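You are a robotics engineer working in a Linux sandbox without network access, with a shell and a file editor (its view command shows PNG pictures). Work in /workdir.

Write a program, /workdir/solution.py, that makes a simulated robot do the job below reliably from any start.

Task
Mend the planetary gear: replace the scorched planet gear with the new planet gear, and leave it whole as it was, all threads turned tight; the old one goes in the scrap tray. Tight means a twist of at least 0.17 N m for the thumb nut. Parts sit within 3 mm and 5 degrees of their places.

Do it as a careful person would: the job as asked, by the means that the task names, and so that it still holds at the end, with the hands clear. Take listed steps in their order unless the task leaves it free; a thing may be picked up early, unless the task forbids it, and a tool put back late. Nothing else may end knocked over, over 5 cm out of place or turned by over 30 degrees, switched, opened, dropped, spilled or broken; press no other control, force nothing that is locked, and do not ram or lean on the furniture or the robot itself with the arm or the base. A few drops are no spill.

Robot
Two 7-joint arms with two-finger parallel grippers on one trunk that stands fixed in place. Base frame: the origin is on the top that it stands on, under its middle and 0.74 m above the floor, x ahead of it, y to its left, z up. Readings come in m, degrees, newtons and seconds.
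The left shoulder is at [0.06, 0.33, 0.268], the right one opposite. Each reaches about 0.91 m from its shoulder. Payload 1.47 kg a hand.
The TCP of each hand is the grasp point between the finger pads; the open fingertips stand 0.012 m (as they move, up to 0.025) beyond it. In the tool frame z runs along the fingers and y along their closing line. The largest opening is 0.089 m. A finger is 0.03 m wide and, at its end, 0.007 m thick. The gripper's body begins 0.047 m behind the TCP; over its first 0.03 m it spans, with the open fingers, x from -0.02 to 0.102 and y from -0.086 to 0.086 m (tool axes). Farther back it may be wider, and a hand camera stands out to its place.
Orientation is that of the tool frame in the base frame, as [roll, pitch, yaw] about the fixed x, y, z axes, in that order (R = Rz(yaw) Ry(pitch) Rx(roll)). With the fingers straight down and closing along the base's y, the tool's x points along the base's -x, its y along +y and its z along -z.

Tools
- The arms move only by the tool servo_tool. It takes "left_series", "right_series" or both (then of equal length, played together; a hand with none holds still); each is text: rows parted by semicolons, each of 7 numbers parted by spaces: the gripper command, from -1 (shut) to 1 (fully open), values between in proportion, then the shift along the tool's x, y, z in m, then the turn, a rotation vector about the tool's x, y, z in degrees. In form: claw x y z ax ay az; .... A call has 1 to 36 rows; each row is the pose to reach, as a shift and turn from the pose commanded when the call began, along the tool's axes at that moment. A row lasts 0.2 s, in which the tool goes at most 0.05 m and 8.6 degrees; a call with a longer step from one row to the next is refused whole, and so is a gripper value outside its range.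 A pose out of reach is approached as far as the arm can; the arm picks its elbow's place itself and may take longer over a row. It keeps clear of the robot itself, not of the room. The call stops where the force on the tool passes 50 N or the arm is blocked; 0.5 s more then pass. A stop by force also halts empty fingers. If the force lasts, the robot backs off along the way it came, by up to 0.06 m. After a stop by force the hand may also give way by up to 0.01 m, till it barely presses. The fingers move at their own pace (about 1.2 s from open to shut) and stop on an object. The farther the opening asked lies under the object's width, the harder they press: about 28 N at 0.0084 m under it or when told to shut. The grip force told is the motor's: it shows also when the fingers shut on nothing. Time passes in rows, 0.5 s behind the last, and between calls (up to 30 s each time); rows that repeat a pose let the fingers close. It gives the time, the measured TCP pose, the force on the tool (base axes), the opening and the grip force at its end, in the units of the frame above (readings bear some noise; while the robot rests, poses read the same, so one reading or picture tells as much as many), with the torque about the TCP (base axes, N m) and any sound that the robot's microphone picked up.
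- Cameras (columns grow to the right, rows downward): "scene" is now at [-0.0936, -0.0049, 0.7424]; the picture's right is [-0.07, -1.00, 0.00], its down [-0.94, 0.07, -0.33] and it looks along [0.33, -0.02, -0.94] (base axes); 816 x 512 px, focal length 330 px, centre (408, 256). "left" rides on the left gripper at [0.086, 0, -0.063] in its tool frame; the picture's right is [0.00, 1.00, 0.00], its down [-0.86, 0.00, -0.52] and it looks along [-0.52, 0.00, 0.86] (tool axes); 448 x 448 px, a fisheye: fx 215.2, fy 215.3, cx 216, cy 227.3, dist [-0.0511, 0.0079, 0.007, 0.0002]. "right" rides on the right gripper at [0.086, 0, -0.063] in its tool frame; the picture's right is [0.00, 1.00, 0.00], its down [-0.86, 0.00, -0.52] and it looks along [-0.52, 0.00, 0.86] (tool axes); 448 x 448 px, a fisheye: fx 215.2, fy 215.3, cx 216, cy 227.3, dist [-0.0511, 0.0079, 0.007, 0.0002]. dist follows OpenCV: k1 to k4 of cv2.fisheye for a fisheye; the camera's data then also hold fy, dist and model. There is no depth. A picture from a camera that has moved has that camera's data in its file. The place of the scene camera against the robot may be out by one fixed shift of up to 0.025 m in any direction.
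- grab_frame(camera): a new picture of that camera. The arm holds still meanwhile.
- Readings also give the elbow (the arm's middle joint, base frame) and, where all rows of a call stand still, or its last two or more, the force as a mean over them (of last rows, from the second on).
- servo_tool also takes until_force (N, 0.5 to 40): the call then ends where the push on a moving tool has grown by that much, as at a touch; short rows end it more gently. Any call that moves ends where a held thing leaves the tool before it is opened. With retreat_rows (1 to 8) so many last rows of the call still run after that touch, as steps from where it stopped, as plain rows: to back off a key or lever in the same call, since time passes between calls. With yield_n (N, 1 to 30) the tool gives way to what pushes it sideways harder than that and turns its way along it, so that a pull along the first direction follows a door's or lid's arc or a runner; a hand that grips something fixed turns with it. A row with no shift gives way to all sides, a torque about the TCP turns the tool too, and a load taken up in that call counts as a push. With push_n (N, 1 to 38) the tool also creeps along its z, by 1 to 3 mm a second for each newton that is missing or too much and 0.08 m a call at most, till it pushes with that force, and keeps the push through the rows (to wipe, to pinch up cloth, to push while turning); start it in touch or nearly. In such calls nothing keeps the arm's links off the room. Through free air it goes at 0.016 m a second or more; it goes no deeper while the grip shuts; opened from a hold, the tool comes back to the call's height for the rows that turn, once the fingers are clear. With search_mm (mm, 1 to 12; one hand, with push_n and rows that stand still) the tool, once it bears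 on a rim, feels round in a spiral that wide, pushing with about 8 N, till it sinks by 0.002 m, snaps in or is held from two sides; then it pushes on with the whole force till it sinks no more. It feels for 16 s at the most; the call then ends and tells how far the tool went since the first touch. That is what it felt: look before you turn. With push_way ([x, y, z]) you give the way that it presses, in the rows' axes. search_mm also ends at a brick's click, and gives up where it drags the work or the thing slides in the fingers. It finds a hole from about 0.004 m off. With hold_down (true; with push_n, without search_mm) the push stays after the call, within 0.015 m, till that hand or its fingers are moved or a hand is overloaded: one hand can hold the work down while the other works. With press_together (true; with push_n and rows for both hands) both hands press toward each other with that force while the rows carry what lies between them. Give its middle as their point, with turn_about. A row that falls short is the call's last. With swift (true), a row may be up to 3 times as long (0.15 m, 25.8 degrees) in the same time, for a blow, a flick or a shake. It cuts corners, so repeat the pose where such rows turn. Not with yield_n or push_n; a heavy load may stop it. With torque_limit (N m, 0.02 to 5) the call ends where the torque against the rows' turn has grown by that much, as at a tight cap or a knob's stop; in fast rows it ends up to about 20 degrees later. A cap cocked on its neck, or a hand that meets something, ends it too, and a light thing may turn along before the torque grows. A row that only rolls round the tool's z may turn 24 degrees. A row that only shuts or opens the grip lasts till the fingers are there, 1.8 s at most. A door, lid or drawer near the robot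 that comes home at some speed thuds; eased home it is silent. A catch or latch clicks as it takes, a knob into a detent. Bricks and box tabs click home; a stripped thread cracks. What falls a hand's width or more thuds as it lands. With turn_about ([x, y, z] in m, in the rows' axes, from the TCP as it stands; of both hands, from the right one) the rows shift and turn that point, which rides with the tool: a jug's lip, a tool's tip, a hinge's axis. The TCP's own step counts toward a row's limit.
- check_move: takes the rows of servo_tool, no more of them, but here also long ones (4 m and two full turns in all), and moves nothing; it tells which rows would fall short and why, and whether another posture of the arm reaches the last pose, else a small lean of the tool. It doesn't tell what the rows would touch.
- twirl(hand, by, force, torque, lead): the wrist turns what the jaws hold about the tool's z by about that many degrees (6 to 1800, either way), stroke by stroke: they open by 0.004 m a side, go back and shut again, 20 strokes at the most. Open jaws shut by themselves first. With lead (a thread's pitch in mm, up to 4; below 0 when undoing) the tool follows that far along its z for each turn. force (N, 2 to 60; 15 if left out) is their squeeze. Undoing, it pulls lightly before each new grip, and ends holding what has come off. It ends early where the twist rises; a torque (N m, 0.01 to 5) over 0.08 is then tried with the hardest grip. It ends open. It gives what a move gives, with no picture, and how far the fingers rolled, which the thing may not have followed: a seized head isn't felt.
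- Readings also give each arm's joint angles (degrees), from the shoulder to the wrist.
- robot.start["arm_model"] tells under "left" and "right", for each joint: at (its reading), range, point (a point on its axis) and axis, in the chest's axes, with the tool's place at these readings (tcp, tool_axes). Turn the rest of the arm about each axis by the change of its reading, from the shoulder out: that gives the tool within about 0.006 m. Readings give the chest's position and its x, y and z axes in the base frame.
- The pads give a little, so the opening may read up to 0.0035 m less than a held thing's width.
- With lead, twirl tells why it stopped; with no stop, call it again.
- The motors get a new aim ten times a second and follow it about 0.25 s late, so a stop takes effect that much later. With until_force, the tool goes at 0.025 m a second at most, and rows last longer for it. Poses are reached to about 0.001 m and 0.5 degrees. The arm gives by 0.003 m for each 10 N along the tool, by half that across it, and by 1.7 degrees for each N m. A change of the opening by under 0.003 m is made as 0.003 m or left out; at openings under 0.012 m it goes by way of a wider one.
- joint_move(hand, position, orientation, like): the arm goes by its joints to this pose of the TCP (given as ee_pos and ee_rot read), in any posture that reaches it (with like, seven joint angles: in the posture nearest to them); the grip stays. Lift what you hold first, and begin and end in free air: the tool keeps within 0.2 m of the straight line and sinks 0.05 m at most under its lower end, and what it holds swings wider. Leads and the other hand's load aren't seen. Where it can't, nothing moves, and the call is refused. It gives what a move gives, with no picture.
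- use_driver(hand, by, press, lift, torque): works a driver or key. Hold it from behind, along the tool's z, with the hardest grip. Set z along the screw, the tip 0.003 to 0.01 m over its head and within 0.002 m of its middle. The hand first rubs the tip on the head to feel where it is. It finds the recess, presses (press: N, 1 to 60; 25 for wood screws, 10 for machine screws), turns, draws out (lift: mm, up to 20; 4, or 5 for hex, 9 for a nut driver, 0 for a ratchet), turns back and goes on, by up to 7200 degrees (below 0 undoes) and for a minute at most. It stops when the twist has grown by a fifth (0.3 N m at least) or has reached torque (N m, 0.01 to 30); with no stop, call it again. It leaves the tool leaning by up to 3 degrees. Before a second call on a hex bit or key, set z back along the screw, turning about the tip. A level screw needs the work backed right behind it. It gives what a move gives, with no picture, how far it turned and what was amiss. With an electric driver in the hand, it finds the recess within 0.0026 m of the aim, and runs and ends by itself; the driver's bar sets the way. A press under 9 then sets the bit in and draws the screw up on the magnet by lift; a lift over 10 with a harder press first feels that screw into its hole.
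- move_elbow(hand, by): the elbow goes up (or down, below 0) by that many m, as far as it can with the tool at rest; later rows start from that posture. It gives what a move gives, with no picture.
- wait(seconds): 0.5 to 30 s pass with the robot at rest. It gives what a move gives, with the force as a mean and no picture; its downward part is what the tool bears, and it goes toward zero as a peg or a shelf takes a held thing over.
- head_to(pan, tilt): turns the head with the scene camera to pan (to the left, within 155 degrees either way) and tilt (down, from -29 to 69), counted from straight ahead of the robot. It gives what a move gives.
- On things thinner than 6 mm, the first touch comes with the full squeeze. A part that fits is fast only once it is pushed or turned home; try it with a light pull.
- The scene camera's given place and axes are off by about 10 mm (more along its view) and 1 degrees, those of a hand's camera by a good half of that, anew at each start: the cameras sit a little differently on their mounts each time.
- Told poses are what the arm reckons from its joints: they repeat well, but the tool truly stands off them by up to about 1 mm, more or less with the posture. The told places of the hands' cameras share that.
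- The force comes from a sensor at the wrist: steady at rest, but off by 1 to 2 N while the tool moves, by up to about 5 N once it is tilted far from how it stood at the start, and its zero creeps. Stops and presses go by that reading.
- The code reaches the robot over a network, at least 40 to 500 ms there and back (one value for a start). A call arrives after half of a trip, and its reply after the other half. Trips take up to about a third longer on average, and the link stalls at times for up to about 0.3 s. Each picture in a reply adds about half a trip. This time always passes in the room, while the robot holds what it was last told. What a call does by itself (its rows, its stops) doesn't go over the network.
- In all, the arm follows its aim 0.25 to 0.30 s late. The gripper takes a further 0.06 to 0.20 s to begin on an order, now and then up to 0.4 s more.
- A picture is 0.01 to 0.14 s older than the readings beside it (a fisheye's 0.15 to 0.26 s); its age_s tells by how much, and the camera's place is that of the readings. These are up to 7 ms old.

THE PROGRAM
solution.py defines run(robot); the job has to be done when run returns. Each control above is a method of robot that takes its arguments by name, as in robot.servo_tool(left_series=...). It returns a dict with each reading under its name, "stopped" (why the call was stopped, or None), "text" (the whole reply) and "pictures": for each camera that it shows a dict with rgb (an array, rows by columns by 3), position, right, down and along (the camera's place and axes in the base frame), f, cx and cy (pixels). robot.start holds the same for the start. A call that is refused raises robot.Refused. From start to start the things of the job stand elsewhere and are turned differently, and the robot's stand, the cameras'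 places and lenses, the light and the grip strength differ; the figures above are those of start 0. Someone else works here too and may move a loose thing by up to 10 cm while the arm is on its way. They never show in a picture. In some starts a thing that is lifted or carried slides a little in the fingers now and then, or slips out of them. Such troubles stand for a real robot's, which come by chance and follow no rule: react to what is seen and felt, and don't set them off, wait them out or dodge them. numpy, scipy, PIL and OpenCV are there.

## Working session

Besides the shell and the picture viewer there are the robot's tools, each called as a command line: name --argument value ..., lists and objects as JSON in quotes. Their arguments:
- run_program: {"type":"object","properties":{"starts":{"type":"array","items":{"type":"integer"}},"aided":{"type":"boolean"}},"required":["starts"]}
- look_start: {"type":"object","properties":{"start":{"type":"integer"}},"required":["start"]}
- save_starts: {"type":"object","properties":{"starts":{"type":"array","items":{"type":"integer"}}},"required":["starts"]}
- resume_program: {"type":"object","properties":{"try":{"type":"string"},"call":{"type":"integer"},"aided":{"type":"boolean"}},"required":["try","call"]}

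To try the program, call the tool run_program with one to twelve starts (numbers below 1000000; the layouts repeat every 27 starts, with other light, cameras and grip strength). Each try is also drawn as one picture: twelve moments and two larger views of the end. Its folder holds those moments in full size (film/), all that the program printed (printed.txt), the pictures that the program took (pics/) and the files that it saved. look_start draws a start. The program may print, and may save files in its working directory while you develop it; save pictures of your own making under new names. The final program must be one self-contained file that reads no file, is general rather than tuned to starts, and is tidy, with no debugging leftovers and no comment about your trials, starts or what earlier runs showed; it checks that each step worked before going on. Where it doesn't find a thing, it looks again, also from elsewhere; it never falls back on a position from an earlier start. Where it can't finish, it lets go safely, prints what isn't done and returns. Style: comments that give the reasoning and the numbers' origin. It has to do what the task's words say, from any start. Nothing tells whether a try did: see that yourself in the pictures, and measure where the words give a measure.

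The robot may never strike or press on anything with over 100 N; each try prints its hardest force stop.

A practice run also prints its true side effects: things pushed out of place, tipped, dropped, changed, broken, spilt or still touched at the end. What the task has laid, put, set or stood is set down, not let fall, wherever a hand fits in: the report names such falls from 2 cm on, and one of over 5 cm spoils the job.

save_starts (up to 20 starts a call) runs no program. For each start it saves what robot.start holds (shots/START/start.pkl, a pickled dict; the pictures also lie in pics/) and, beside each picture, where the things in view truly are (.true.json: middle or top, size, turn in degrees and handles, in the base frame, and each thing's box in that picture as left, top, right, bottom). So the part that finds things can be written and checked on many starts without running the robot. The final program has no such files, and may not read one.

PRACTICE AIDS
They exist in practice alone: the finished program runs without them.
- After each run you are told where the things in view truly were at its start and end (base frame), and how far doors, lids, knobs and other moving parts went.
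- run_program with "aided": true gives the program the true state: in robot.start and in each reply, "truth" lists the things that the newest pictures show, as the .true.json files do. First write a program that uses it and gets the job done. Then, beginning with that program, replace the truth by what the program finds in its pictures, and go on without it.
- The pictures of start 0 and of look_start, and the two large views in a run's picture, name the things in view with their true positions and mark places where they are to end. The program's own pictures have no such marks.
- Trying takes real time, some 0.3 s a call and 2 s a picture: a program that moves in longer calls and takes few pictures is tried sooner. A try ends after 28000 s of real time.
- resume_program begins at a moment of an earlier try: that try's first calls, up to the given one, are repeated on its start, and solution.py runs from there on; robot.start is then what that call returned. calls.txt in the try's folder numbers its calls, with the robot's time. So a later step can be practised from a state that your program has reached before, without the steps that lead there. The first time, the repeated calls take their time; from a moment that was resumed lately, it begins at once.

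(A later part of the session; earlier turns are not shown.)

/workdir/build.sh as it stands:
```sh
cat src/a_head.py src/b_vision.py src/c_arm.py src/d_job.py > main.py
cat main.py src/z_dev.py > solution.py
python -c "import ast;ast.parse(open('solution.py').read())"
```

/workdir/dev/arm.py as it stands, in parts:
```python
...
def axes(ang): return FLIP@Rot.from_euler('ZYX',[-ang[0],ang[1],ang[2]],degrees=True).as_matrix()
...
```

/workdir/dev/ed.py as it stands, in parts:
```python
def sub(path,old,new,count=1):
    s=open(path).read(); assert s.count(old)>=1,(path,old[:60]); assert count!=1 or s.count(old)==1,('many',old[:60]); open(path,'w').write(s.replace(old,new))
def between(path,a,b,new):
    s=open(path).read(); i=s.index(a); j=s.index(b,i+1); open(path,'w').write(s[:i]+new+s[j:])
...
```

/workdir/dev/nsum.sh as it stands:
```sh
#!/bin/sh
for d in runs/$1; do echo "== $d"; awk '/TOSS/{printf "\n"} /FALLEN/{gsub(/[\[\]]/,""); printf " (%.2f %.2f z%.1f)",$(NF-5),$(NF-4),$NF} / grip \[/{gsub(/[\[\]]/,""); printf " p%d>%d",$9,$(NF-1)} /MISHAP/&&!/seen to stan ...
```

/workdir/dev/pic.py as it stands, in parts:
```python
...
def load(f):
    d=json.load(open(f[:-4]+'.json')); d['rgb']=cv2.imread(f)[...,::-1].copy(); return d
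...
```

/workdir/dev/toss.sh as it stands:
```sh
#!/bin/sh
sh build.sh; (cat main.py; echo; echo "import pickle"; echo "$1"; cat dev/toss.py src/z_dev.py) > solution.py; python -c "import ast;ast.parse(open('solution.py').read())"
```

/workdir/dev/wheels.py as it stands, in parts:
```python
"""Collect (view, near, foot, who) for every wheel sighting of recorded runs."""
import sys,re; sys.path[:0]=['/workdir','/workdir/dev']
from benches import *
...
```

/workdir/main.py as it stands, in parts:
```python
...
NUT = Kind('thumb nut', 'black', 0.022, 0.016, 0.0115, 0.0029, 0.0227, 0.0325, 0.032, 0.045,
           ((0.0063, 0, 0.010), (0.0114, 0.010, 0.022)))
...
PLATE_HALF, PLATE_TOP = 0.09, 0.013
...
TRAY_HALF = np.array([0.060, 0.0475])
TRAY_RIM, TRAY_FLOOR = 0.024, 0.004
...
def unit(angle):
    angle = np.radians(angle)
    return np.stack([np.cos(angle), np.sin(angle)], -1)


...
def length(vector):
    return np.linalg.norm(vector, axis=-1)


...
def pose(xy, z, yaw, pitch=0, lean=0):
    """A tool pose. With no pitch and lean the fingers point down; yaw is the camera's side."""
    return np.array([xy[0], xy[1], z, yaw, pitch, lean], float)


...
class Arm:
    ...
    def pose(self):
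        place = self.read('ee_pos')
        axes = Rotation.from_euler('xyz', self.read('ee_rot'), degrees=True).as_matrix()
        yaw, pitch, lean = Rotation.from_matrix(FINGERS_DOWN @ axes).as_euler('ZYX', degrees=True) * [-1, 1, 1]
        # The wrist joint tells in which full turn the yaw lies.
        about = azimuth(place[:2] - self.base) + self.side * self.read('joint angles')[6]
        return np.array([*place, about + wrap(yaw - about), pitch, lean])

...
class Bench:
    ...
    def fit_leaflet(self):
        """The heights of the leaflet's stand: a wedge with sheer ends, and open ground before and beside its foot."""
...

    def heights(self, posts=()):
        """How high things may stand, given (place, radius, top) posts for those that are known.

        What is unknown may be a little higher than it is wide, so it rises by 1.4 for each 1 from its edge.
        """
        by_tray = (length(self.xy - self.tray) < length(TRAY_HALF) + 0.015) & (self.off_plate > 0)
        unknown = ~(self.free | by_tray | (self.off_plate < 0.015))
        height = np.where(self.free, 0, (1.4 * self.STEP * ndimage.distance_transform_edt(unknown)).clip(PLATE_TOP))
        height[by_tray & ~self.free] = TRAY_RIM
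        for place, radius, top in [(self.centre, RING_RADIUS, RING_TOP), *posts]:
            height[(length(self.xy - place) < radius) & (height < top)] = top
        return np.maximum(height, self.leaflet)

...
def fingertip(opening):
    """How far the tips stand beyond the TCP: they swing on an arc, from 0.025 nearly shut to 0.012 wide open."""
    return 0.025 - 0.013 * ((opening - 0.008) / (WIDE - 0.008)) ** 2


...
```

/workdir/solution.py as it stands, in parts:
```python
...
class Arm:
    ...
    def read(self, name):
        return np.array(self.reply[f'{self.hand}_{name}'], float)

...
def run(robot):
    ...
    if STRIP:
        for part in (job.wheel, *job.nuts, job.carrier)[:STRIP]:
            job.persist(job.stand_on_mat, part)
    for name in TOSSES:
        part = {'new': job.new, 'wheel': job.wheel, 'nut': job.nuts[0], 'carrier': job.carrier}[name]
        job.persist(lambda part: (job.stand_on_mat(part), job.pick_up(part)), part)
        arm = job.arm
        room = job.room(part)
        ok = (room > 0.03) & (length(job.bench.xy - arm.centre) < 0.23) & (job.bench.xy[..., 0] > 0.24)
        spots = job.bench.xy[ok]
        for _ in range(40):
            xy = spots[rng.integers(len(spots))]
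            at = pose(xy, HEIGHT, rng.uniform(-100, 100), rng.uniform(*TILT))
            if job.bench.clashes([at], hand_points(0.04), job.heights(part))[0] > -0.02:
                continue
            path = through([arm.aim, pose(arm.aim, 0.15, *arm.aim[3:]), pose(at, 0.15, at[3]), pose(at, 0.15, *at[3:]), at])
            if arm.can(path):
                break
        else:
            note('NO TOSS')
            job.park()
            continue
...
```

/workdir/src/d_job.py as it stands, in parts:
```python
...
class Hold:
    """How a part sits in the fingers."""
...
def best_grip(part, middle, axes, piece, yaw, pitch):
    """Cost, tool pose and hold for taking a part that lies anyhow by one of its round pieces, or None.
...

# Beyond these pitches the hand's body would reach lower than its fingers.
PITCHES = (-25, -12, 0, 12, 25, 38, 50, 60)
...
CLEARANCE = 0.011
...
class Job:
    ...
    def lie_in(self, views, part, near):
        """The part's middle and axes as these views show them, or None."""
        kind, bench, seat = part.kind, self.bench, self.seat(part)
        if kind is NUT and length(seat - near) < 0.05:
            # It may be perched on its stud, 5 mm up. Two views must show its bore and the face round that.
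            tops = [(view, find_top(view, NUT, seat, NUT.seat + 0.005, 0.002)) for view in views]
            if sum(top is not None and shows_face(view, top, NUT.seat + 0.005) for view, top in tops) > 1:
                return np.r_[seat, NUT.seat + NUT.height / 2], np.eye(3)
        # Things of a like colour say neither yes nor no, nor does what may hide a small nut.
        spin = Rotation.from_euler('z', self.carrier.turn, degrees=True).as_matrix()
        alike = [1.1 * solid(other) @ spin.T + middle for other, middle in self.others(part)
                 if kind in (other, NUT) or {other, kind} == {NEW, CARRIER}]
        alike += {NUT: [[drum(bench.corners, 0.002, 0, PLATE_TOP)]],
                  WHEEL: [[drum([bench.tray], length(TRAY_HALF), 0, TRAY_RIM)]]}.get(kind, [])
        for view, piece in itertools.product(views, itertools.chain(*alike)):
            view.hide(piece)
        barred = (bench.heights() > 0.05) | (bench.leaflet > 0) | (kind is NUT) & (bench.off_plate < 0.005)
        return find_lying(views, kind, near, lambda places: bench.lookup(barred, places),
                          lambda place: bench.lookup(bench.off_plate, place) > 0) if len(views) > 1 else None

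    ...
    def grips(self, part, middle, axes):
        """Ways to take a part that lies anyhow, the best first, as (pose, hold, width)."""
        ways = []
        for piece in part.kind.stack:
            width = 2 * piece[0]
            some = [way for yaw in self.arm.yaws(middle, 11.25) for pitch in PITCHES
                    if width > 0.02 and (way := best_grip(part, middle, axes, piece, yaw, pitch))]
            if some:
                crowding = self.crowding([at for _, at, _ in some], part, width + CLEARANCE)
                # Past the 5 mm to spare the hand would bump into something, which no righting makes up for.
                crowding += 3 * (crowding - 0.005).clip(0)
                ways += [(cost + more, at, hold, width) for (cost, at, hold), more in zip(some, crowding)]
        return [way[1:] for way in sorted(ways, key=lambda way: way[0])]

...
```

```bash
cd /workdir && sed -n 330,498p src/b_vision.py
```

```text
def drum(centres, radius, *levels):
    """Corners of the prism round the circles about these centres."""
    rim = radius * unit(np.arange(0, 360, 20 * len(centres)))
    return np.array([(*xy, z) for z in levels for centre in centres for xy in centre + rim])


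@functools.lru_cache
def solid(kind):
    """The corners of a part's convex pieces, counted from its middle."""
    pieces = [drum([0], *piece) for piece in kind.stack]
    if kind is CARRIER:
        pieces += [drum([0, STUD_RADIUS * unit(angle)], ARM_HALF, 0, kind.waist) for angle in (0, 120, 240)]
    return np.array(pieces) - [0, 0, kind.height / 2]


def attitudes(kind, step):
    """The ways a part may lie. On the mat a nut rests on its foot, foot and head, side or head."""
    tilts = {NUT: (0, 64, 90, 180), CARRIER: range(0, 91, step)}.get(kind, range(0, 181, step))
    return [Rotation.from_euler('ZYZ', [way, tilt, spin - way], degrees=True).as_matrix() for tilt in tilts
            for way in np.linspace(0, 360, 1 + int(360 / step * math.sin(math.radians(tilt))), endpoint=False)
            for spin in (range(0, 120, 15) if kind is CARRIER else [0])]


def match_solid(views, kind, near, reach, guesses, barred, on_mat=False, alone=False):
    """Score, middle and attitude of the best match of a part's outlines to its colour, and the share filled.

    alone asks for other colours round the outline, or a big patch of the colour would win. Without it
    the bore's dark mouth counts as well, as outlines say little about the tilt.
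    """
    spacing, step = max(reach / 20, min(reach / 4, 0.002)), max(reach / 25, kind.radius / 20)
    rise = 0 if kind is NUT else min(reach, 0.038)
    spots = grid(near, reach, spacing)
    places = np.concatenate([np.dstack([spots, np.full(spots.shape[:2], z)])
                             for z in near[2] + np.arange(-rise, rise + spacing / 2, spacing)])
    xy, half = grid(near, kind.radius + 0.02 + 1.5 * reach, step), round((kind.radius + 0.016) / step)

    def shadow(view, pieces):
        image = np.zeros((2 * half + 1,) * 2, np.uint8)
        for piece in (view.cast(near + pieces, near[2]) - near[:2]) / step + half:
            cv2.fillConvexPoly(image, cv2.convexHull((8 * piece[:, ::-1]).astype(np.int32)), 1, shift=3)
        return image

    sights = []
    for view in views:
        masks = view.masks(xy, near[2])
        # Low down, a nut's wall mirrors the mat and looks like any shadow, so shade counts neither way.
        # Nor does grey on the open mat, where it may be the white planet's bore or its shaded side.
        unsure = masks['shade'] & (kind is NUT) | masks['black'] & (kind is NEW and on_mat)
        colour = np.where(masks[kind.colour], 1., unsure - 1.) * masks['seen']
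        cells = ((view.cast(places, near[2]) - xy[0, 0]) / step)[..., ::-1].astype(np.float32)
        sights.append((view, colour, np.log(view.sample(xy, near[2]).mean(-1) + 8), cells))
    pieces, off_limits, best = solid(kind), barred(places), (-np.inf, near, guesses[0], -1)
    # On the mat things come to rest as low as they can, so each mm of height costs 0.8 % of the outline.
    height = 8 * on_mat * places[..., 2] * len(views) * math.pi * (max(kind.stack)[0] / step) ** 2
    for axes in guesses:
        points, fill, bore, area = pieces @ axes.T, 0, 0, 0
        for view, colour, brightness, cells in sights:
            shape = shadow(view, points)
            kernel, area = shape.astype(np.float32), area + shape.sum()
            if alone:
                band = ndimage.binary_dilation(shape, iterations=round(0.009 / step)) & ~ndimage.binary_dilation(shape)
                kernel -= band * (shape.sum() / band.sum())
            elif kind.bore:
                level = np.sign(axes[:, 2] @ (view.place - near)) * kind.height / 2
                mouth, face = (shadow(view, [drum([0], radius, level) @ axes.T])
                               for radius in (kind.bore, kind.bore + 0.0035))
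                contrast = correlate(brightness, (face - mouth) / max((face - mouth).sum(), 1) - mouth / mouth.sum())
                bore += 6 * mouth.sum() * cv2.remap(contrast.clip(max=0.7), cells, None, cv2.INTER_LINEAR)
            fill += cv2.remap(correlate(colour, kernel), cells, None, cv2.INTER_LINEAR)
        score = np.where(off_limits | (places[..., 2] + points[..., 2].min() < -0.002), -np.inf, fill + bore - height)
        if score.max() > best[0]:
            best = score.max(), places.reshape(-1, 3)[score.argmax()], axes, fill.flat[score.argmax()] / area
    return best


def refine_lie(views, kind, rough, guesses, barred, on_mat):
    """The best match near a rough one, in ever finer steps."""
    match = match_solid(views, kind, rough, 0.012, guesses, barred, on_mat)
    for step in (10, 5):
        tips = (0,) if kind is NUT else (-step, 0, step)
        guesses = [Rotation.from_rotvec(by, degrees=True).as_matrix() @ match[2]
                   for by in itertools.product(tips, tips, (-step, 0, step))]
        match = match_solid(views, kind, match[1], 0.004, guesses, barred, on_mat)
    return match


def find_lying(views, kind, near, barred, off_plate):
    """Middle and axes of a part that lies anyhow within 0.08 m, to 3 mm and 10 degrees, or None."""
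    start, duds = np.r_[near, kind.height / 2 if kind is NUT else 0.048], []

    def ruled_out(places):
        return np.any([barred(places)] + [length(places[..., :2] - dud) < 0.025 for dud in duds], 0)

    for _ in range(3):
        _, rough, _, contrast = match_solid(views, kind, start, 0.08, attitudes(kind, 30), ruled_out, alone=True)
        if contrast < 0.5:
            break
        on_mat = off_plate(rough)
        # A part on its head is much like one on its foot, so both are worked out in full.
        ways_up = [[axes for axes in attitudes(kind, 20) if (axes[2, 2] > -0.1) == up] for up in (True, False)]
        lies = [refine_lie(views, kind, rough, guesses, barred, on_mat) for guesses in ways_up if guesses]
        note('ratio', on_mat, lies[-1][0] / lies[0][0], lies[0][2][2, 2], lies[-1][2][2, 2])
        # Parts are carried upright and mostly land so, which settles a near tie.
        _, middle, axes, fill = lies[-1] if lies[-1][0] > 1.04 * lies[0][0] else lies[0]
        contrast = match_solid(views, kind, middle, 0.002, [axes], barred, alone=True)[3]
        note('lying', kind.name, middle, axes[:, 2], contrast, fill)
        # A perfect outline has a contrast of 2, and the corner of a big patch 0.75. The carrier mirrors the mat.
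        # A planet down in the gear is shaded, which leaves it a fill of some 0.25.
        if contrast > (0.73 if kind is CARRIER else 0.9) and fill > (0.1 if kind is NEW else 0.3):
            return middle, axes
        duds.append(rough[:2])
    return None


def find_tray(view, near, within):
    """Middle and turn of the red tray, or None. What the hand or the old planet hides counts neither way."""
    step = 0.003
    xy = grid(near, within + 0.1, step)
    # Seen aslant, only the tray's own outline is red both at the rim's height and at the foot's.
    rim, foot = view.masks(xy, TRAY_RIM), view.masks(xy, 0.002)
    seen = rim['seen'] & foot['seen'] & ~rim['brown'] & ~foot['brown']
    red = seen & rim['red'] & foot['red']
    patch, best = grid((0, 0), 0.095, step), (0.65, None)
    for turn in range(0, 180, 4):
        kernel = stencil((abs(turned(patch, -turn)) - TRAY_HALF).max(-1), (0.001, 0.014))
        inside, round_it = (correlate(red, part) / (correlate(seen, part) + 0.02)
                            for part in (kernel.clip(0), -kernel.clip(max=0)))
        score = (inside - round_it) * (correlate(seen, kernel.clip(0)) > 0.3) * (length(xy - near) < within)
        if score.max() > best[0]:
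            best = score.max(), (xy.reshape(-1, 2)[score.argmax()], turn)
    note('margin', 'tray', best[0], best[1] is not None)
    return best[1]


def find_studs(views, centre):
    """Azimuths of the three studs, from the nuts on them; that of the scorched planet comes first."""
    angles = np.arange(0, 360, 1.0)
    # A nut's bore is a dark spot that stays on the studs' circle, at the nut's height, in every view.
    spot = 0
    for view in views:
        for radius, sign in ((0.0015, -1), (0.0055, 1)):
            points = centre + STUD_RADIUS * unit(angles)[:, None] + radius * unit(np.arange(0, 360, 30))
            spot = spot + sign * np.log(view.sample(points, NUT.seat + NUT.height).mean(-1) + 8).mean(1)
    studs = spot.reshape(3, -1).sum(0).argmax() + np.array([0., 120, 240])
    offsets = [wrap(azimuth(top - centre) - stud) for view in views for stud in studs
               if (top := find_top(view, NUT, centre + STUD_RADIUS * unit(stud), NUT.seat, 0.002)) is not None]
    note('margin', 'offsets', len(offsets), len(views))
    if len(offsets) < len(views):
        raise Trouble('the thumb nuts are not to be seen')
    studs += np.median(offsets)
    brown = []
    for stud in studs:
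        xy = grid(centre + STUD_RADIUS * unit(stud), 0.02, 0.001)
        brown.append(np.mean([view.masks(xy, OLD.seat + TOOTH_TOP)['brown'].mean() for view in views]))
    note('margin', 'brown', max(brown), np.median(brown))
    # Carrier and nut hide most of a planet, so a small share of brown has to do.
    if max(brown) < 0.08 or max(brown) < 2 * np.median(brown):
        raise Trouble('no planet looks scorched')
    return wrap(np.roll(studs, -np.argmax(brown)))


def meshing_turn(view, centre, stud):
    """Azimuth that a tooth of the planet on this stud must have to stand in a gap of the ring."""
    angles, rgb = round_trip(view, centre, RING_TOP, (RING_PITCH_RADIUS - 0.0015, RING_PITCH_RADIUS + 0.0015))
    gap = phase(-blueness(rgb), angles, RING_TEETH)[0]
    return stud + (gap - stud) * RING_TEETH / TEETH
```

```bash
cd /workdir && for d in 038_start58 038_start66 044_start105 045_start118 021_start10; do echo "== $d"; grep -n -B4 -A14 "MISHAP thumb nut Astray" runs/$d/log.txt | grep -v "margin\|ratio" | cut -c1-170 | head -24; done
```

```text
== 038_start58
271- 882s c467 p50 probe thumb nut [-0.0012 0.0007] foot 0.0564 F [3.2 -0.5 0.3000]
272- 891s c473 p50 probe thumb nut [-0.0014 0.0000] foot 0.0568 F [0.5 -0.5 0.9]
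273- 899s c478 p50 MISHAP thumb nut OutOfReach('the arm fell short of its aim')
274- 902s c480 p50 STOPPED servo_tool stopped in row 6 (left hand): the held thing left the tool; the commanded pose is now the measured one
275: 902s c480 p50 MISHAP thumb nut Astray('the fingers are empty')
== 038_start66
123- 357s c166 p22 gripped thumb nut expected [-0.0002 0.0002] seen [0.0001 0.0001] above -0.0003
124- 450s c187 p22 unscrewed 15
125- 454s c190 p22 STOPPED servo_tool stopped in row 11 (right hand): the held thing left the tool; the commanded pose is now the measured one
126: 454s c190 p22 MISHAP thumb nut Astray('the fingers are empty')
133- 474s c205 p25 lying thumb nut [0.2756 -0.1543 0.0110] [0.0000 0.0000 1.0] 1.7295 0.7330
134- 474s c205 p25 FALLEN thumb nut [0.2756 -0.1543 0.0110] [0.0000 0.0000 1.0]
135- 481s c207 p25 grip [0.2756 -0.1543 0.0306 -67.5 0.0000 0.0000] 0.0306 [0.0000 0.0000] 0.0000 0.0228
137- 496s c215 p26 over spot thumb nut [0.2838 -0.1583] 0.0000 0.0363
138- 501s c217 p26 set down thumb nut -0.0003 True
== 044_start105
235: 770s c367 p48 MISHAP thumb nut Astray('the fingers are empty')
240- 789s c382 p51 lying thumb nut [0.2463 0.1141 0.0110] [0.0000 0.0000 1.0] 1.7497 0.7826
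247- 808s c395 p54 lying thumb nut [0.2463 0.1141 0.0110] [0.0000 0.0000 1.0] 1.7625 0.7644
248- 808s c395 p54 FALLEN thumb nut [0.2463 0.1141 0.0110] [0.0000 0.0000 1.0]
249- 814s c397 p54 grip [0.2463 0.1141 0.0306 0.0000 0.0000 0.0000] 0.0306 [0.0000 0.0000] 0.0000 0.0228
== 045_start118
489: 846s c492 p74 MISHAP thumb nut Astray('the thumb nut is not to be seen')
494- 861s c507 p77 lying thumb nut [0.2204 -0.1841 0.0110] [-0.3204 -0.95 0.0000] 1.6507 0.6867
499- 878s c520 p80 lying thumb nut [0.2204 -0.1841 0.0110] [-0.3204 -0.95 0.0000] 1.6658 0.6834
500- 878s c520 p80 FALLEN thumb nut [0.2204 -0.1841 0.0110] [-0.3204 -0.95 0.0000]
501- 887s c535 p80 grip [0.2188 -0.1888 0.0286 -112.5 0.0000 0.0000] 0.0258 [0.0127 -0.0000] 60.0000 0.0228
503- 904s c548 p81 over spot thumb nut [0.2970 0.0589] -67.5000 0.0421
504- 910s c550 p81 set down thumb nut 0.0002 True
505- 912s c552 p81 parked None [0.2969 0.0590] 139.6000
506: 912s c552 p81 MISHAP thumb nut Astray('the thumb nut is not seen to stand where it was put')
507- 914s c554 p81 EDGE [0.2918 0.0709 0.0787 -67.4 59.8 -0.1000]
508- 916s c556 p81 EDGE [0.2934 0.0660 0.0882 -67.4 59.8 -0.1000]
509- 917s c558 p81 EDGE [0.2951 0.0615 0.0997 -67.4 59.9 -0.1000]
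510- 919s c560 p81 EDGE [0.2976 0.0578 0.1103 -67.4 59.9 -0.1000]
516- 935s c575 p84 lying thumb nut [0.2969 0.0440 0.0110] [0.4101 -0.91 0.0000] 1.7046 0.7104
517- 935s c575 p84 FALLEN thumb nut [0.2969 0.0440 0.0110] [0.4101 -0.91 0.0000]
518- 941s c577 p84 grip [0.3005 0.0355 0.0298 -67.5 12.0 0.0000] 0.0318 [0.0079 -0.0000] 60.0000 0.0228
520- 955s c590 p85 over spot thumb nut [0.2970 0.0549] -67.5000 0.0423
521- 961s c592 p85 set down thumb nut -0.0000 True
522- 963s c594 p85 parked None [0.2972 0.0550] 139.6000
523: 963s c594 p85 MISHAP thumb nut Astray('the thumb nut is not seen to stand where it was put')
524- 965s c596 p85 EDGE [0.2945 0.0619 0.0976 -67.5 59.8 -0.1000]
525- 966s c598 p85 EDGE [0.2958 0.0582 0.1085 -67.5 59.8 -0.2000]
526- 968s c600 p85 EDGE [0.2970 0.0538 0.1193 -67.4 59.8 -0.2000]
532- 983s c615 p88 lying thumb nut [0.3012 0.0470 0.0110] [0.4101 -0.91 0.0000] 1.7058 0.7063
== 021_start10
11- 223s c116 p19 gripped thumb nut expected [0.0003 0.0005] seen [0.0010 0.0001] above 0.0003
12- 298s c130 p19 unscrewed 13
13- 299s c131 p19 MISHAP thumb nut Trouble('the arm fell short of its aim')
14- 301s c133 p19 STOPPED servo_tool stopped in row 3 (right hand): the held thing left the tool; the commanded pose is now the measured one
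15: 301s c133 p19 MISHAP thumb nut Astray('the fingers are empty')
16- 321s c146 p20 gripped thumb nut expected [0.0007 0.0004] seen [-0.0054 -0.0002] above 0.0005
17- 330s c148 p20 unscrewed 1
18- 337s c153 p21 over spot thumb nut [0.2571 -0.1177] 0.0000 0.0357
19- 342s c155 p21 set down thumb nut -0.0056 True
20- 347s c159 p22 parked ([0.2639 -0.1173], 0.0000) [0.2574 -0.1172] 71.4000
21- 357s c167 p23 gripped thumb nut expected [0.0010 0.0001] seen [0.0012 0.0001] above -0.0003
22- 410s c177 p23 unscrewed 9
23- 411s c178 p23 MISHAP thumb nut Trouble('the arm fell short of its aim')
24- 413s c180 p23 STOPPED servo_tool stopped in row 3 (right hand): the force on the tool passed its limit at 50 N (the readings are from after the stop); the commanded p
25- 413s c180 p23 MISHAP thumb nut Trouble('stopped in row 3 (right hand): the force on the tool passed its limit at 50 N (the readings are from after the stop); the comm
26- 415s c182 p23 STOPPED servo_tool stopped in row 5 (right hand): the force on the tool passed its limit at 67 N (the readings are from after the stop); the commanded p
27- 415s c182 p23 MISHAP thumb nut Trouble('stopped in row 5 (right hand): the force on the tool passed its limit at 67 N (the readings are from after the stop); the comm
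28- 417s c184 p23 STOPPED servo_tool stopped in row 4 (right hand): the force on the tool passed its limit at 57 N (the readings are from after the stop); the commanded p
29: 417s c184 p23 MISHAP thumb nut Astray('the fingers are empty')
30- 421s c186 p23 MISHAP thumb nut Trouble('the arm fell short of its aim')
31- 435s c196 p25 moved thumb nut [0.1662 -0.0500] [0.2209 0.0889]
32- 448s c208 p28 moved thumb nut [0.2209 0.0889] [0.1511 -0.0601]
33- 496s c252 p39 moved thumb nut [0.1516 -0.0601] [0.2220 0.0871]
34- 508s c264 p42 moved thumb nut [0.2220 0.0871] [0.1517 -0.0596]
```

```bash
cd /workdir && cat dev/ed.py && cat > /tmp/e1.py <<'EOF'
import sys; sys.path.insert(0,'/workdir/dev')
from ed import *
sub(C, '''    def heights(self, posts=()):
        """How high things may stand, given (place, radius, top) posts for those that are known.

        What is unknown may be a little higher than it is wide, so it rises by 1.4 for each 1 from its edge.
        """
        by_tray = (length(self.xy - self.tray) < length(TRAY_HALF) + 0.015) & (self.off_plate > 0)
        unknown = ~(self.free | by_tray | (self.off_plate < 0.015))
        height = np.where(self.free, 0, (1.4 * self.STEP * ndimage.distance_transform_edt(unknown)).clip(PLATE_TOP))
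        height[by_tray & ~self.free] = TRAY_RIM
''', '''    def by_tray(self):
        return (length(self.xy - self.tray) < length(TRAY_HALF) + 0.015) & (self.off_plate > 0)

    def unknown(self):
        """How far each place lies inside something that is neither mat nor tray nor gear."""
        return self.STEP * ndimage.distance_transform_edt(~(self.free | self.by_tray() | (self.off_plate < 0.015)))

    def heights(self, posts=()):
        """How high things may stand, given (place, radius, top) posts for those that are known.

        What is unknown may be a little higher than it is wide, so it rises by 1.4 for each 1 from its edge.
        Past the mat's front edge, however, there is only air, unless the leaflet stands there.
        """
        height = np.where(self.free, 0, (1.4 * self.unknown()).clip(PLATE_TOP))
        past_edge = ~np.logical_or.accumulate(self.free[::-1])[::-1] & (self.xy[..., 0] > self.centre[0])
        height[past_edge & ~ndimage.maximum_filter(self.leaflet > 0, 25)] = PLATE_TOP
        height[self.by_tray() & ~self.free] = TRAY_RIM
''')
sub(D, "barred = (bench.heights() > 0.05) |", "barred = (bench.unknown() > 0.036) |")
sub(D, '''# Beyond these pitches''', '''def end_grips(part, middle, axes, yaws):
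    """The same for taking a lying nut by its ends. That rights nothing, but it gets the nut out of a corner."""
    z = fingertip(NUT.height) + 0.003
    return [(0.025 + 0.1 * abs(aside) + sum(0.01 for _, width in part.balks if width == NUT.height),
             pose(middle[:2] - aside * unit(yaw), z, yaw), Hold(part, z, np.array([aside, 0]), 0))
            for yaw in yaws for aside in (0, -0.005, 0.005, -0.01, 0.01) if abs(axes[:2, 2] @ unit(yaw)) < 0.1]


# Beyond these pitches''')
between(D, '''        ways = []
        for piece in part.kind.stack:''', '''        return [way[1:] for way''', '''        yaws, ways = self.arm.yaws(middle, 11.25), []
        by_width = {2 * piece[0]: [way for yaw in yaws for pitch in PITCHES
                                   if (way := best_grip(part, middle, axes, piece, yaw, pitch))]
                    for piece in part.kind.stack if piece[0] > 0.01}
        if part.kind is NUT and abs(axes[2, 2]) < 0.5:
            by_width[NUT.height] = end_grips(part, middle, axes, yaws)
        for width, some in by_width.items():
            if some:
                crowding = self.crowding([at for _, at, _ in some], part, width + CLEARANCE)
                # Past the 5 mm to spare the hand would bump into something, which no righting makes up for.
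                crowding += 3 * (crowding - 0.005).clip(0)
                ways += [(cost + more, at, hold, width) for (cost, at, hold), more in zip(some, crowding)]
''')
EOF
python /tmp/e1.py && sh build.sh && diff old/src_v9/d_job.py src/d_job.py
```

```text
def sub(path,old,new,count=1):
    s=open(path).read(); assert s.count(old)>=1,(path,old[:60]); assert count!=1 or s.count(old)==1,('many',old[:60]); open(path,'w').write(s.replace(old,new))
def between(path,a,b,new):
    s=open(path).read(); i=s.index(a); j=s.index(b,i+1); open(path,'w').write(s[:i]+new+s[j:])
A,B,C,D='src/a_head.py','src/b_vision.py','src/c_arm.py','src/d_job.py'
75a76,83
> def end_grips(part, middle, axes, yaws):
>     """The same for taking a lying nut by its ends. That rights nothing, but it gets the nut out of a corner."""
>     z = fingertip(NUT.height) + 0.003
>     return [(0.025 + 0.1 * abs(aside) + sum(0.01 for _, width in part.balks if width == NUT.height),
>              pose(middle[:2] - aside * unit(yaw), z, yaw), Hold(part, z, np.array([aside, 0]), 0))
>             for yaw in yaws for aside in (0, -0.005, 0.005, -0.01, 0.01) if abs(axes[:2, 2] @ unit(yaw)) < 0.1]
> 
> 
429c437
<         barred = (bench.heights() > 0.05) | (bench.leaflet > 0) | (kind is NUT) & (bench.off_plate < 0.005)
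---
>         barred = (bench.unknown() > 0.036) | (bench.leaflet > 0) | (kind is NUT) & (bench.off_plate < 0.005)
449,453c457,463
<         ways = []
<         for piece in part.kind.stack:
<             width = 2 * piece[0]
<             some = [way for yaw in self.arm.yaws(middle, 11.25) for pitch in PITCHES
<                     if width > 0.02 and (way := best_grip(part, middle, axes, piece, yaw, pitch))]
---
>         yaws, ways = self.arm.yaws(middle, 11.25), []
>         by_width = {2 * piece[0]: [way for yaw in yaws for pitch in PITCHES
>                                    if (way := best_grip(part, middle, axes, piece, yaw, pitch))]
>                     for piece in part.kind.stack if piece[0] > 0.01}
>         if part.kind is NUT and abs(axes[2, 2]) < 0.5:
>             by_width[NUT.height] = end_grips(part, middle, axes, yaws)
>         for width, some in by_width.items():
```

```bash
cd /workdir && cat > /tmp/hv.py <<'EOF'
import sys,pickle; sys.path[:0]=['/workdir','/workdir/dev']
import numpy as np, cv2
import main as M
M.note=lambda *a:None
B=pickle.load(open('/workdir/dev/benches.pkl','rb'))
seen={}
for d,b in B.items(): seen[int(d.split('start')[1])%27]=(d,b)
tiles=[]
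for k in sorted(seen):
    d,b=seen[k]
    b.leaflet=b.fit_leaflet()
    h=b.heights()
    im=cv2.applyColorMap((np.sqrt(h.clip(0,0.25)/0.25)*255).astype(np.uint8),cv2.COLORMAP_JET)
    im[b.free]=(60,120,60)
    im=np.ascontiguousarray(im[::-1,::-1])
    cv2.putText(im,str(k)+(' L' if b.leaflet.max()>0 else ''),(4,16),0,0.6,(255,255,255),2)
    tiles.append(im)
while len(tiles)%7: tiles.append(tiles[0]*0)
cv2.imwrite('/tmp/hv.png',np.vstack([np.hstack(tiles[i:i+7]) for i in range(0,len(tiles),7)]))
print(sorted(seen))
EOF
python /tmp/hv.py
```

```text
[0, 1, 2, 3, 4, 5, 6, 7, 8, 9, 10, 11, 12, 13, 14, 15, 16, 17, 18, 19, 20, 21, 22, 23, 24]
```

View /tmp/hv.png

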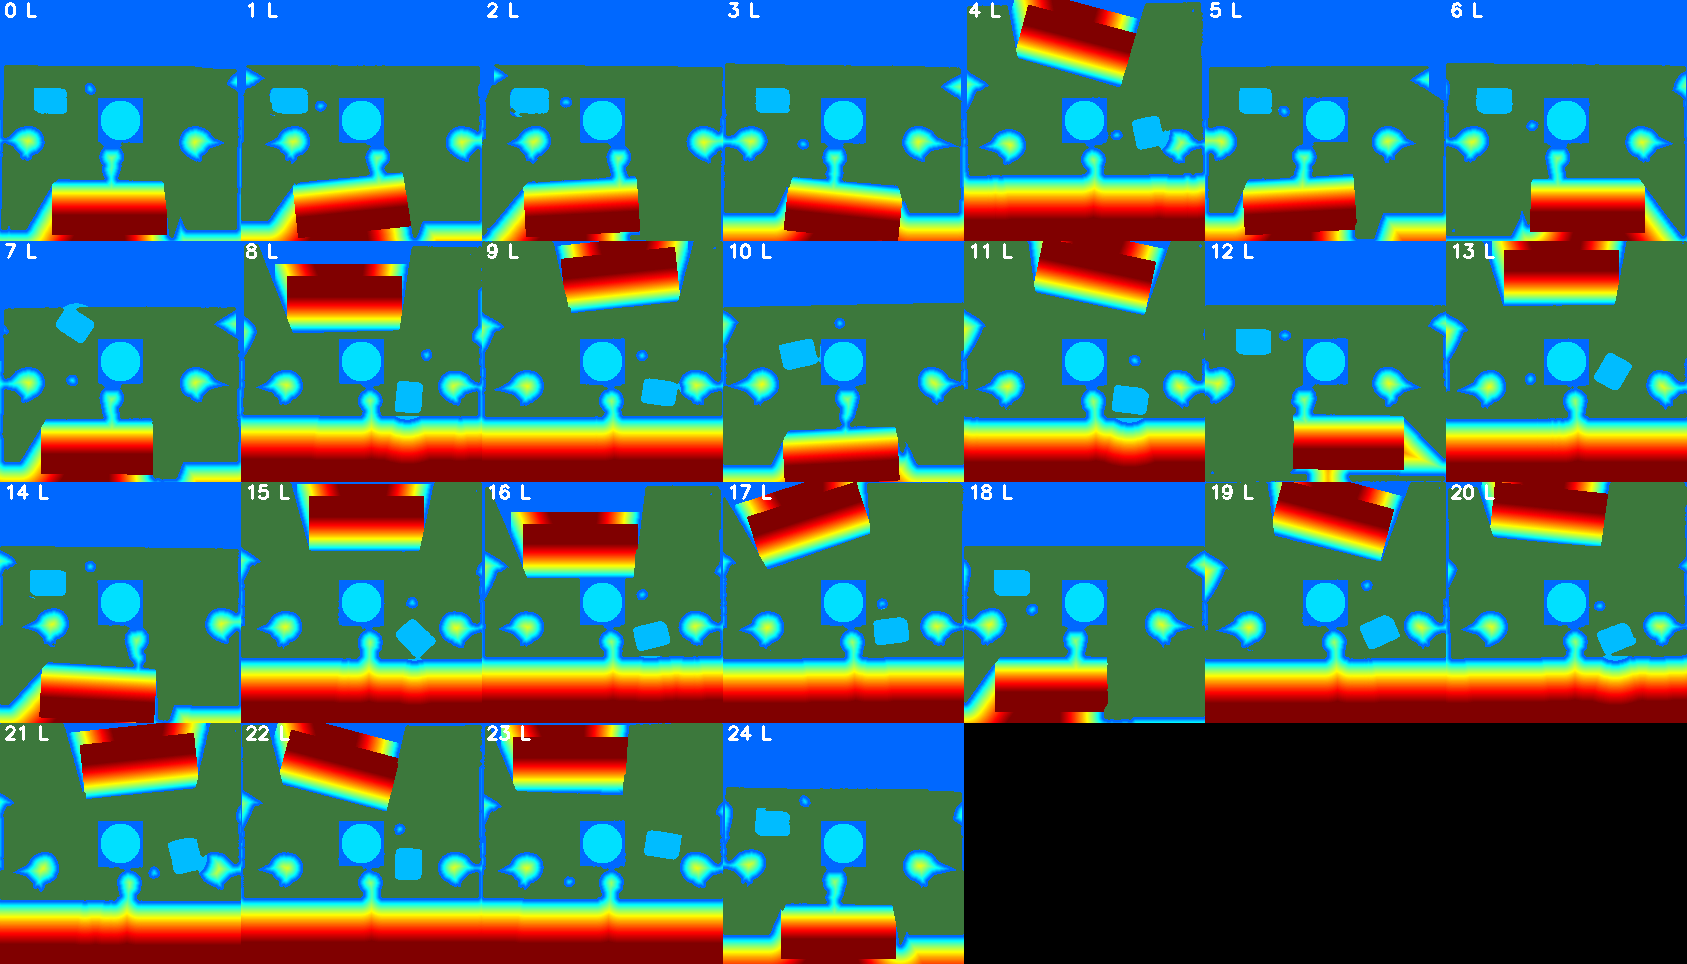

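```bash
cd /workdir && cp -r src old/src_v10 && sh dev/toss.sh "SEED=12; STRIP=2; TOSSES=['nut']*5; HEIGHT=0.045; TILT=(42,56)" && python - <<'EOF'
s=open('solution.py').read()
old=[l for l in s.split('\n') if l.strip().startswith('ok = (room > 0.03)')][0]
s=s.replace(old,"        ok = (room > 0.010) & (abs(job.bench.off_plate - 0.016) < 0.003) & (job.bench.xy[..., 0] > 0.16) & (abs(job.bench.xy - arm.centre).min(-1) < 0.07)")
s=s.replace("at = pose(xy, HEIGHT, rng.uniform(-100, 100), rng.uniform(*TILT))","d = xy - arm.centre; at = pose(xy, HEIGHT, (rng.choice([-90, 90]) if abs(d[0]) > abs(d[1]) else 0) + rng.uniform(-8, 8), rng.uniform(*TILT))")
s=s.replace("job.heights(part))[0] > -0.02:","job.heights(part))[0] > -0.002:")
open('solution.py','w').write(s)
EOF
grep -n "ok = (room\|d = xy - arm" solution.py
```

```text
1917:        ok = (room > 0.010) & (abs(job.bench.off_plate - 0.016) < 0.003) & (job.bench.xy[..., 0] > 0.16) & (abs(job.bench.xy - arm.centre).min(-1) < 0.07)
1921:            d = xy - arm.centre; at = pose(xy, HEIGHT, (rng.choice([-90, 90]) if abs(d[0]) > abs(d[1]) else 0) + rng.uniform(-8, 8), rng.uniform(*TILT))
```

run_program --starts '[1,12,9,3]' --aided true

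```text
start 1: the program ran to its end; ended at 1314 s after 903 calls; force stops 0; side effects: none; picture: runs/048_start1/film.png
truly, at the start (base frame, m): ring gear middle [0.145, 0.065, 0.022], turned -180.0 degrees; planet gear middle [0.1, 0.065, 0.026], turned -170.0 degrees; planet gear middle [0.168, 0.026, 0.026], turned -50.0 degrees; planet gear middle [0.2, 0.224, 0.012], turned -124.0 degrees; sun gear middle [0.145, 0.065, 0.045], turned -180.0 degrees; planet carrier middle [0.134, 0.065, 0.049], turned 90.0 degrees; thumb nut middle [0.1, 0.065, 0.056], turned 90.0 degrees; thumb nut middle [0.167, 0.026, 0.056], turned 90.0 degrees; thumb nut middle [0.168, 0.104, 0.056], turned 90.0 degrees; hand wheel middle [0.145, 0.065, 0.078], turned -180.0 degrees; scorched planet gear middle [0.167, 0.104, 0.026], turned 70.0 degrees; scrap top [0.22, 0.34, 0.004], turned 90.0 degrees; scrap tray middle [0.22, 0.34, 0.012], turned 90.0 degrees
truly, at the end (base frame, m): ring gear middle [0.144, 0.065, 0.022], turned -178.0 degrees; planet gear middle [0.1, 0.065, 0.026], turned -165.0 degrees; planet gear middle [0.168, 0.026, 0.026], turned -45.0 degrees; planet gear middle [0.198, 0.231, 0.012], turned -127.0 degrees; sun gear middle [0.145, 0.065, 0.045], turned 175.0 degrees; planet carrier middle [0.134, 0.065, 0.049], turned 90.0 degrees; thumb nut middle [0.1, 0.065, 0.056], turned 90.0 degrees; thumb nut middle [0.167, 0.026, 0.056], turned 90.0 degrees; thumb nut middle [0.21, -0.175, 0.011], turned -165.0 degrees; hand wheel middle [0.297, 0.065, 0.014], turned 180.0 degrees; scorched planet gear middle [0.167, 0.104, 0.026], turned 77.0 degrees; scrap top [0.22, 0.34, 0.004], turned 90.0 degrees; robot chassis middle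 [0.152, -0.895, 0.03], turned 90.0 degrees; gripper plate middle [0.185, 0.84, 0.024], turned 94.0 degrees; wheel middle [0.206, -0.76, 0.025], turned 180.0 degrees; adapter disc middle [0.29, 0.9, 0.007], turned 110.0 degrees

start 12: the program ran to its end; ended at 1033 s after 791 calls; force stops 0; side effects: none; picture: runs/048_start12/film.png
truly, at the start (base frame, m): ring gear middle [0.145, -0.085, 0.022], turned -180.0 degrees; planet gear middle [0.1, -0.085, 0.026], turned -170.0 degrees; planet gear middle [0.168, -0.124, 0.026], turned -50.0 degrees; planet gear middle [0.245, 0.072, 0.012], turned -49.0 degrees; sun gear middle [0.145, -0.085, 0.045], turned -180.0 degrees; planet carrier middle [0.134, -0.085, 0.049], turned 90.0 degrees; thumb nut middle [0.1, -0.085, 0.056], turned 90.0 degrees; thumb nut middle [0.167, -0.124, 0.056], turned 90.0 degrees; thumb nut middle [0.168, -0.046, 0.056], turned 90.0 degrees; hand wheel middle [0.145, -0.085, 0.078], turned -180.0 degrees; scorched planet gear middle [0.167, -0.046, 0.026], turned 70.0 degrees; scrap top [0.22, 0.19, 0.004], turned 90.0 degrees; scrap tray middle [0.22, 0.19, 0.012], turned 90.0 degrees
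truly, at the end (base frame, m): ring gear middle [0.144, -0.085, 0.022], turned -179.0 degrees; planet gear middle [0.1, -0.085, 0.026], turned -168.0 degrees; planet gear middle [0.168, -0.124, 0.026], turned -49.0 degrees; planet gear middle [0.245, 0.072, 0.012], turned -49.0 degrees; sun gear middle [0.145, -0.085, 0.045], turned 179.0 degrees; planet carrier middle [0.134, -0.085, 0.049], turned 90.0 degrees; thumb nut middle [0.1, -0.085, 0.056], turned 90.0 degrees; thumb nut middle [0.167, -0.124, 0.056], turned 90.0 degrees; thumb nut middle [0.294, -0.001, 0.011], turned 45.0 degrees; hand wheel middle [0.297, -0.084, 0.014], turned -180.0 degrees; scorched planet gear middle [0.167, -0.046, 0.026], turned 74.0 degrees; scrap top [0.22, 0.19, 0.004], turned 90.0 degrees; wheel middle [0.206, -0.91, 0.025], turned 180.0 degrees; spacer middle [0.195, -0.84, 0.027], turned 90.0 degrees; spacer middle [0.195, -0.8, 0.027], turned 90.0 degrees; spacer middle [0.195, -0.76, 0.027], turned 90.0 degrees

start 9: the program ran to its end; ended at 2283 s after 1793 calls; force stops 0; side effects: none; picture: runs/048_start9/film.png
truly, at the start (base frame, m): ring gear middle [0.155, 0.035, 0.022], turned 0.0 degrees; planet gear middle [0.2, 0.035, 0.026], turned 10.0 degrees; planet gear middle [0.132, 0.074, 0.026], turned 130.0 degrees; planet gear middle [0.177, -0.119, 0.012], turned -37.0 degrees; sun gear middle [0.155, 0.035, 0.045], turned 0.0 degrees; planet carrier middle [0.166, 0.035, 0.049], turned -90.0 degrees; thumb nut middle [0.2, 0.035, 0.056], turned -90.0 degrees; thumb nut middle [0.133, 0.074, 0.056], turned -90.0 degrees; thumb nut middle [0.132, -0.004, 0.056], turned -90.0 degrees; hand wheel middle [0.155, 0.035, 0.078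], turned 0.0 degrees; scorched planet gear middle [0.133, -0.004, 0.026], turned -110.0 degrees; scrap top [0.033, -0.184, 0.004], turned -98.0 degrees; leaflet middle [0.459, -0.041, 0.133], turned -84.0 degrees
truly, at the end (base frame, m): ring gear middle [0.155, 0.035, 0.022], turned -2.0 degrees; planet gear middle [0.2, 0.035, 0.026], turned 5.0 degrees; planet gear middle [0.133, 0.074, 0.026], turned 127.0 degrees; planet gear middle [0.177, -0.119, 0.012], turned -37.0 degrees; sun gear middle [0.155, 0.035, 0.045], turned 3.0 degrees; planet carrier middle [0.166, 0.035, 0.049], turned -90.0 degrees; thumb nut middle [0.2, 0.035, 0.056], turned -90.0 degrees; thumb nut middle [0.133, 0.074, 0.056], turned -90.0 degrees; thumb nut middle [0.343, 0.343, 0.011], turned 105.0 degrees; hand wheel middle [0.267, -0.113, 0.014], turned 0.0 degrees; scorched planet gear middle [0.132, -0.004, 0.026], turned -116.0 degrees; scrap top [0.033, -0.184, 0.004], turned -98.0 degrees; leaflet middle [0.419, -0.935, 0.133], turned -90.0 degrees; vacuum gauge middle [0.21, -0.81, 0.018], turned -90.0 degrees; wheel middle [0.094, 0.86, 0.025], turned 0.0 degrees; brass thumb nut middle [0.18, 0.81, 0.007], turned -90.0 degrees

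start 3: the program ran to its end; ended at 2239 s after 1674 calls; force stops 0; side effects: pg nut2 on the floor; picture: runs/048_start3/film.png
truly, at the start (base frame, m): ring gear middle [0.145, -0.035, 0.022], turned -180.0 degrees; planet gear middle [0.1, -0.035, 0.026], turned -170.0 degrees; planet gear middle [0.168, -0.074, 0.026], turned -50.0 degrees; planet gear middle [0.05, 0.123, 0.012], turned -21.0 degrees; sun gear middle [0.145, -0.035, 0.045], turned -180.0 degrees; planet carrier middle [0.134, -0.035, 0.049], turned 90.0 degrees; thumb nut middle [0.1, -0.035, 0.056], turned 90.0 degrees; thumb nut middle [0.167, -0.074, 0.056], turned 90.0 degrees; thumb nut middle [0.168, 0.004, 0.056], turned 90.0 degrees; hand wheel middle [0.145, -0.035, 0.078], turned -180.0 degrees; scorched planet gear middle [0.167, 0.004, 0.026], turned 70.0 degrees; scrap top [0.22, 0.24, 0.004], turned 90.0 degrees; scrap tray middle [0.22, 0.24, 0.012], turned 90.0 degrees
truly, at the end (base frame, m): ring gear middle [0.144, -0.035, 0.022], turned -180.0 degrees; planet gear middle [0.1, -0.035, 0.026], turned -170.0 degrees; planet gear middle [0.167, -0.074, 0.026], turned -50.0 degrees; planet gear middle [0.05, 0.123, 0.012], turned -21.0 degrees; sun gear middle [0.145, -0.035, 0.045], turned -180.0 degrees; planet carrier middle [0.134, -0.035, 0.049], turned 90.0 degrees; thumb nut middle [0.1, -0.035, 0.056], turned 90.0 degrees; thumb nut middle [0.167, -0.074, 0.056], turned 90.0 degrees; thumb nut middle [0.834, -0.36, -0.729], turned -32.0 degrees; hand wheel middle [0.297, -0.034, 0.014], turned -180.0 degrees; scorched planet gear middle [0.167, 0.004, 0.026], turned 71.0 degrees; scrap top [0.22, 0.24, 0.004], turned 90.0 degrees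; wheel middle [0.206, -0.86, 0.025], turned 180.0 degrees; spacer middle [0.195, -0.79, 0.027], turned 90.0 degrees; wheel chock middle [0.205, -0.86, 0.004], turned 90.0 degrees; gear motor middle [0.285, -0.857, 0.01], turned -90.0 degrees
```

```bash
cd /workdir; sh dev/nsum.sh '048_*'
```

```text
== runs/048_start1

 (0.25 0.04 z-1.0) p12>-25 (0.28 0.15 z-1.0) p-12>60 (0.21 -0.17 z0.4) p-12>51 (0.21 -0.18 z1.0) p0>0 OK 176s
 (0.16 -0.04 z-1.0) p12>-25 (0.28 0.15 z-1.0) p-12>60 (0.21 -0.17 z0.4) p-12>51 (0.21 -0.18 z1.0) p0>0 OK 175s
 (0.26 0.12 z-1.0) p-12>60 (0.27 -0.14 z-1.0) p-12>60 (0.21 -0.17 z0.4) p-12>52 (0.21 -0.18 z1.0) p0>0 OK 180s
 (0.25 0.04 z-1.0) p12>-25 (0.29 0.15 z-1.0) p-12>60 (0.20 -0.17 z0.4) p-12>51 (0.21 -0.17 z1.0) p0>0 OK 177s
 (0.20 0.17 z0.0) p0>0 (0.30 0.15 z0.0) p-12>60 {the fingers are empty')} (0.17 -0.11 z-1.0) p-12>60 (0.20 -0.17 z0.0) p60>-30 (0.21 -0.18 z1.0) p0>0 OK 233s
== runs/048_start12

 (0.26 -0.03 z0.0) p-12>60 (0.30 0.00 z1.0) p0>0 OK 80s
 (0.26 -0.14 z-1.0) p-12>60 (0.30 0.00 z0.4) p38>-25 (0.30 -0.00 z1.0) p0>0 OK 136s
 (0.26 -0.15 z-1.0) p-12>60 (0.30 0.01 z0.4) p-12>51 (0.29 -0.00 z1.0) p0>0 OK 123s
 (0.18 0.02 z-1.0) p12>-25 (0.29 -0.00 z-1.0) p-12>60 (0.30 0.00 z0.0) p50>-25 (0.17 0.06 z1.0) p0>0 OK 218s
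 (0.21 0.03 z0.4) p38>-25 {the fingers did not close on} (0.22 0.02 z0.0) p50>-25 (0.30 0.00 z1.0) p0>0 OK 114s
== runs/048_start3

 (0.25 0.01 z0.0) p-12>60 {the hand met something on it} (0.25 0.01 z0.0) p-12>60 {the hand met something on it} (0.25 0.01 z0.0) p-12>60 {the hand met something on it} (0.25 0.01 z0.0) p0>0 {the hand met something on it} (0.25 0.01 z0.0) p12>60 {the hand met something on it} (0.25 0.01 z0.0) p0>0 (0.29 0.11 z0.0) p60>-30 (0.28 0.11 z1.0) p0>0 OK 352s
 (0.27 -0.07 z0.0) p12>-42 (0.19 0.12 z0.0) p50>-25 (0.29 0.11 z1.0) p0>0 OK 141s
 (0.24 0.04 z0.4) p-25>38 (0.29 0.11 z0.0) p60>-30 (0.28 0.11 z1.0) p0>0 OK 144s
 (0.18 0.07 z-1.0) p12>-25 (0.27 0.11 z-1.0) p-12>60 (0.28 0.12 z0.4) p-12>51 (0.29 0.10 z1.0) p0>0 OK 205s
 (0.20 -0.14 z0.4) p0>60 {the fingers are empty')} {orearm on something outside)} {orearm on something outside)} !!2173s c1671 p246 FAILED Lost('the thumb nut is nowhere to be seen')
== runs/048_start9

 (0.27 -0.06 z0.0) p0>0 {the hand met something on it} (0.27 -0.06 z0.0) p0>0 {the hand met something on it} (0.27 -0.06 z0.0) p0>0 (0.11 -0.10 z0.0) p-12>60 (0.25 -0.27 z1.0) p0>0 OK 220s
 (0.26 -0.02 z0.4) p0>0 {the fingers did not close on} (0.26 -0.02 z0.4) p0>0 {the fingers did not close on} (0.26 -0.02 z0.4) p-25>38 {the hand met something on it} (0.26 -0.02 z0.4) p0>0 {the fingers did not close on} (0.26 -0.02 z0.4) p38>-25 {the hand met something on it} (0.26 -0.02 z0.4) p12>-42 {the hand met something on it} (0.26 -0.02 z0.4) p0>0 {the fingers did not close on} (0.26 -0.01 z0.4) p0>60 (0.25 0.25 z1.0) p0>0 OK 340s
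 (0.26 -0.04 z-1.0) p12>-25 (0.10 -0.10 z-1.0) p-12>60 (0.24 -0.26 z0.4) p-12>51 (0.34 0.34 z1.0) p12>12 OK 225s {the arm fell short of its ai}
 (0.26 -0.02 z0.4) p25>-38 (0.25 0.22 z0.0) p0>60 (0.35 0.34 z0.0) p60>-30 (0.34 0.34 z1.0) p0>0 OK 205s
 (0.25 -0.07 z0.4) p0>60 (0.24 0.24 z0.0) p0>60 (0.34 0.31 z0.0) p0>60 (0.35 0.32 z0.0) p0>60 (0.35 0.33 z0.4) p0>60 (0.35 0.33 z0.4) p0>60 (0.35 0.33 z0.0) p12>-42 (0.41 0.36 z0.0) p50>60 (0.35 0.35 z0.0) p12>60 (0.35 0.35 z0.0) p12>60 (0.35 0.35 z0.0) p12>60 (0.35 0.35 z0.0) p12>60 (0.35 0.35 z0.0) p60>-30 (0.34 0.34 z1.0) p0>0 OK 861s
```

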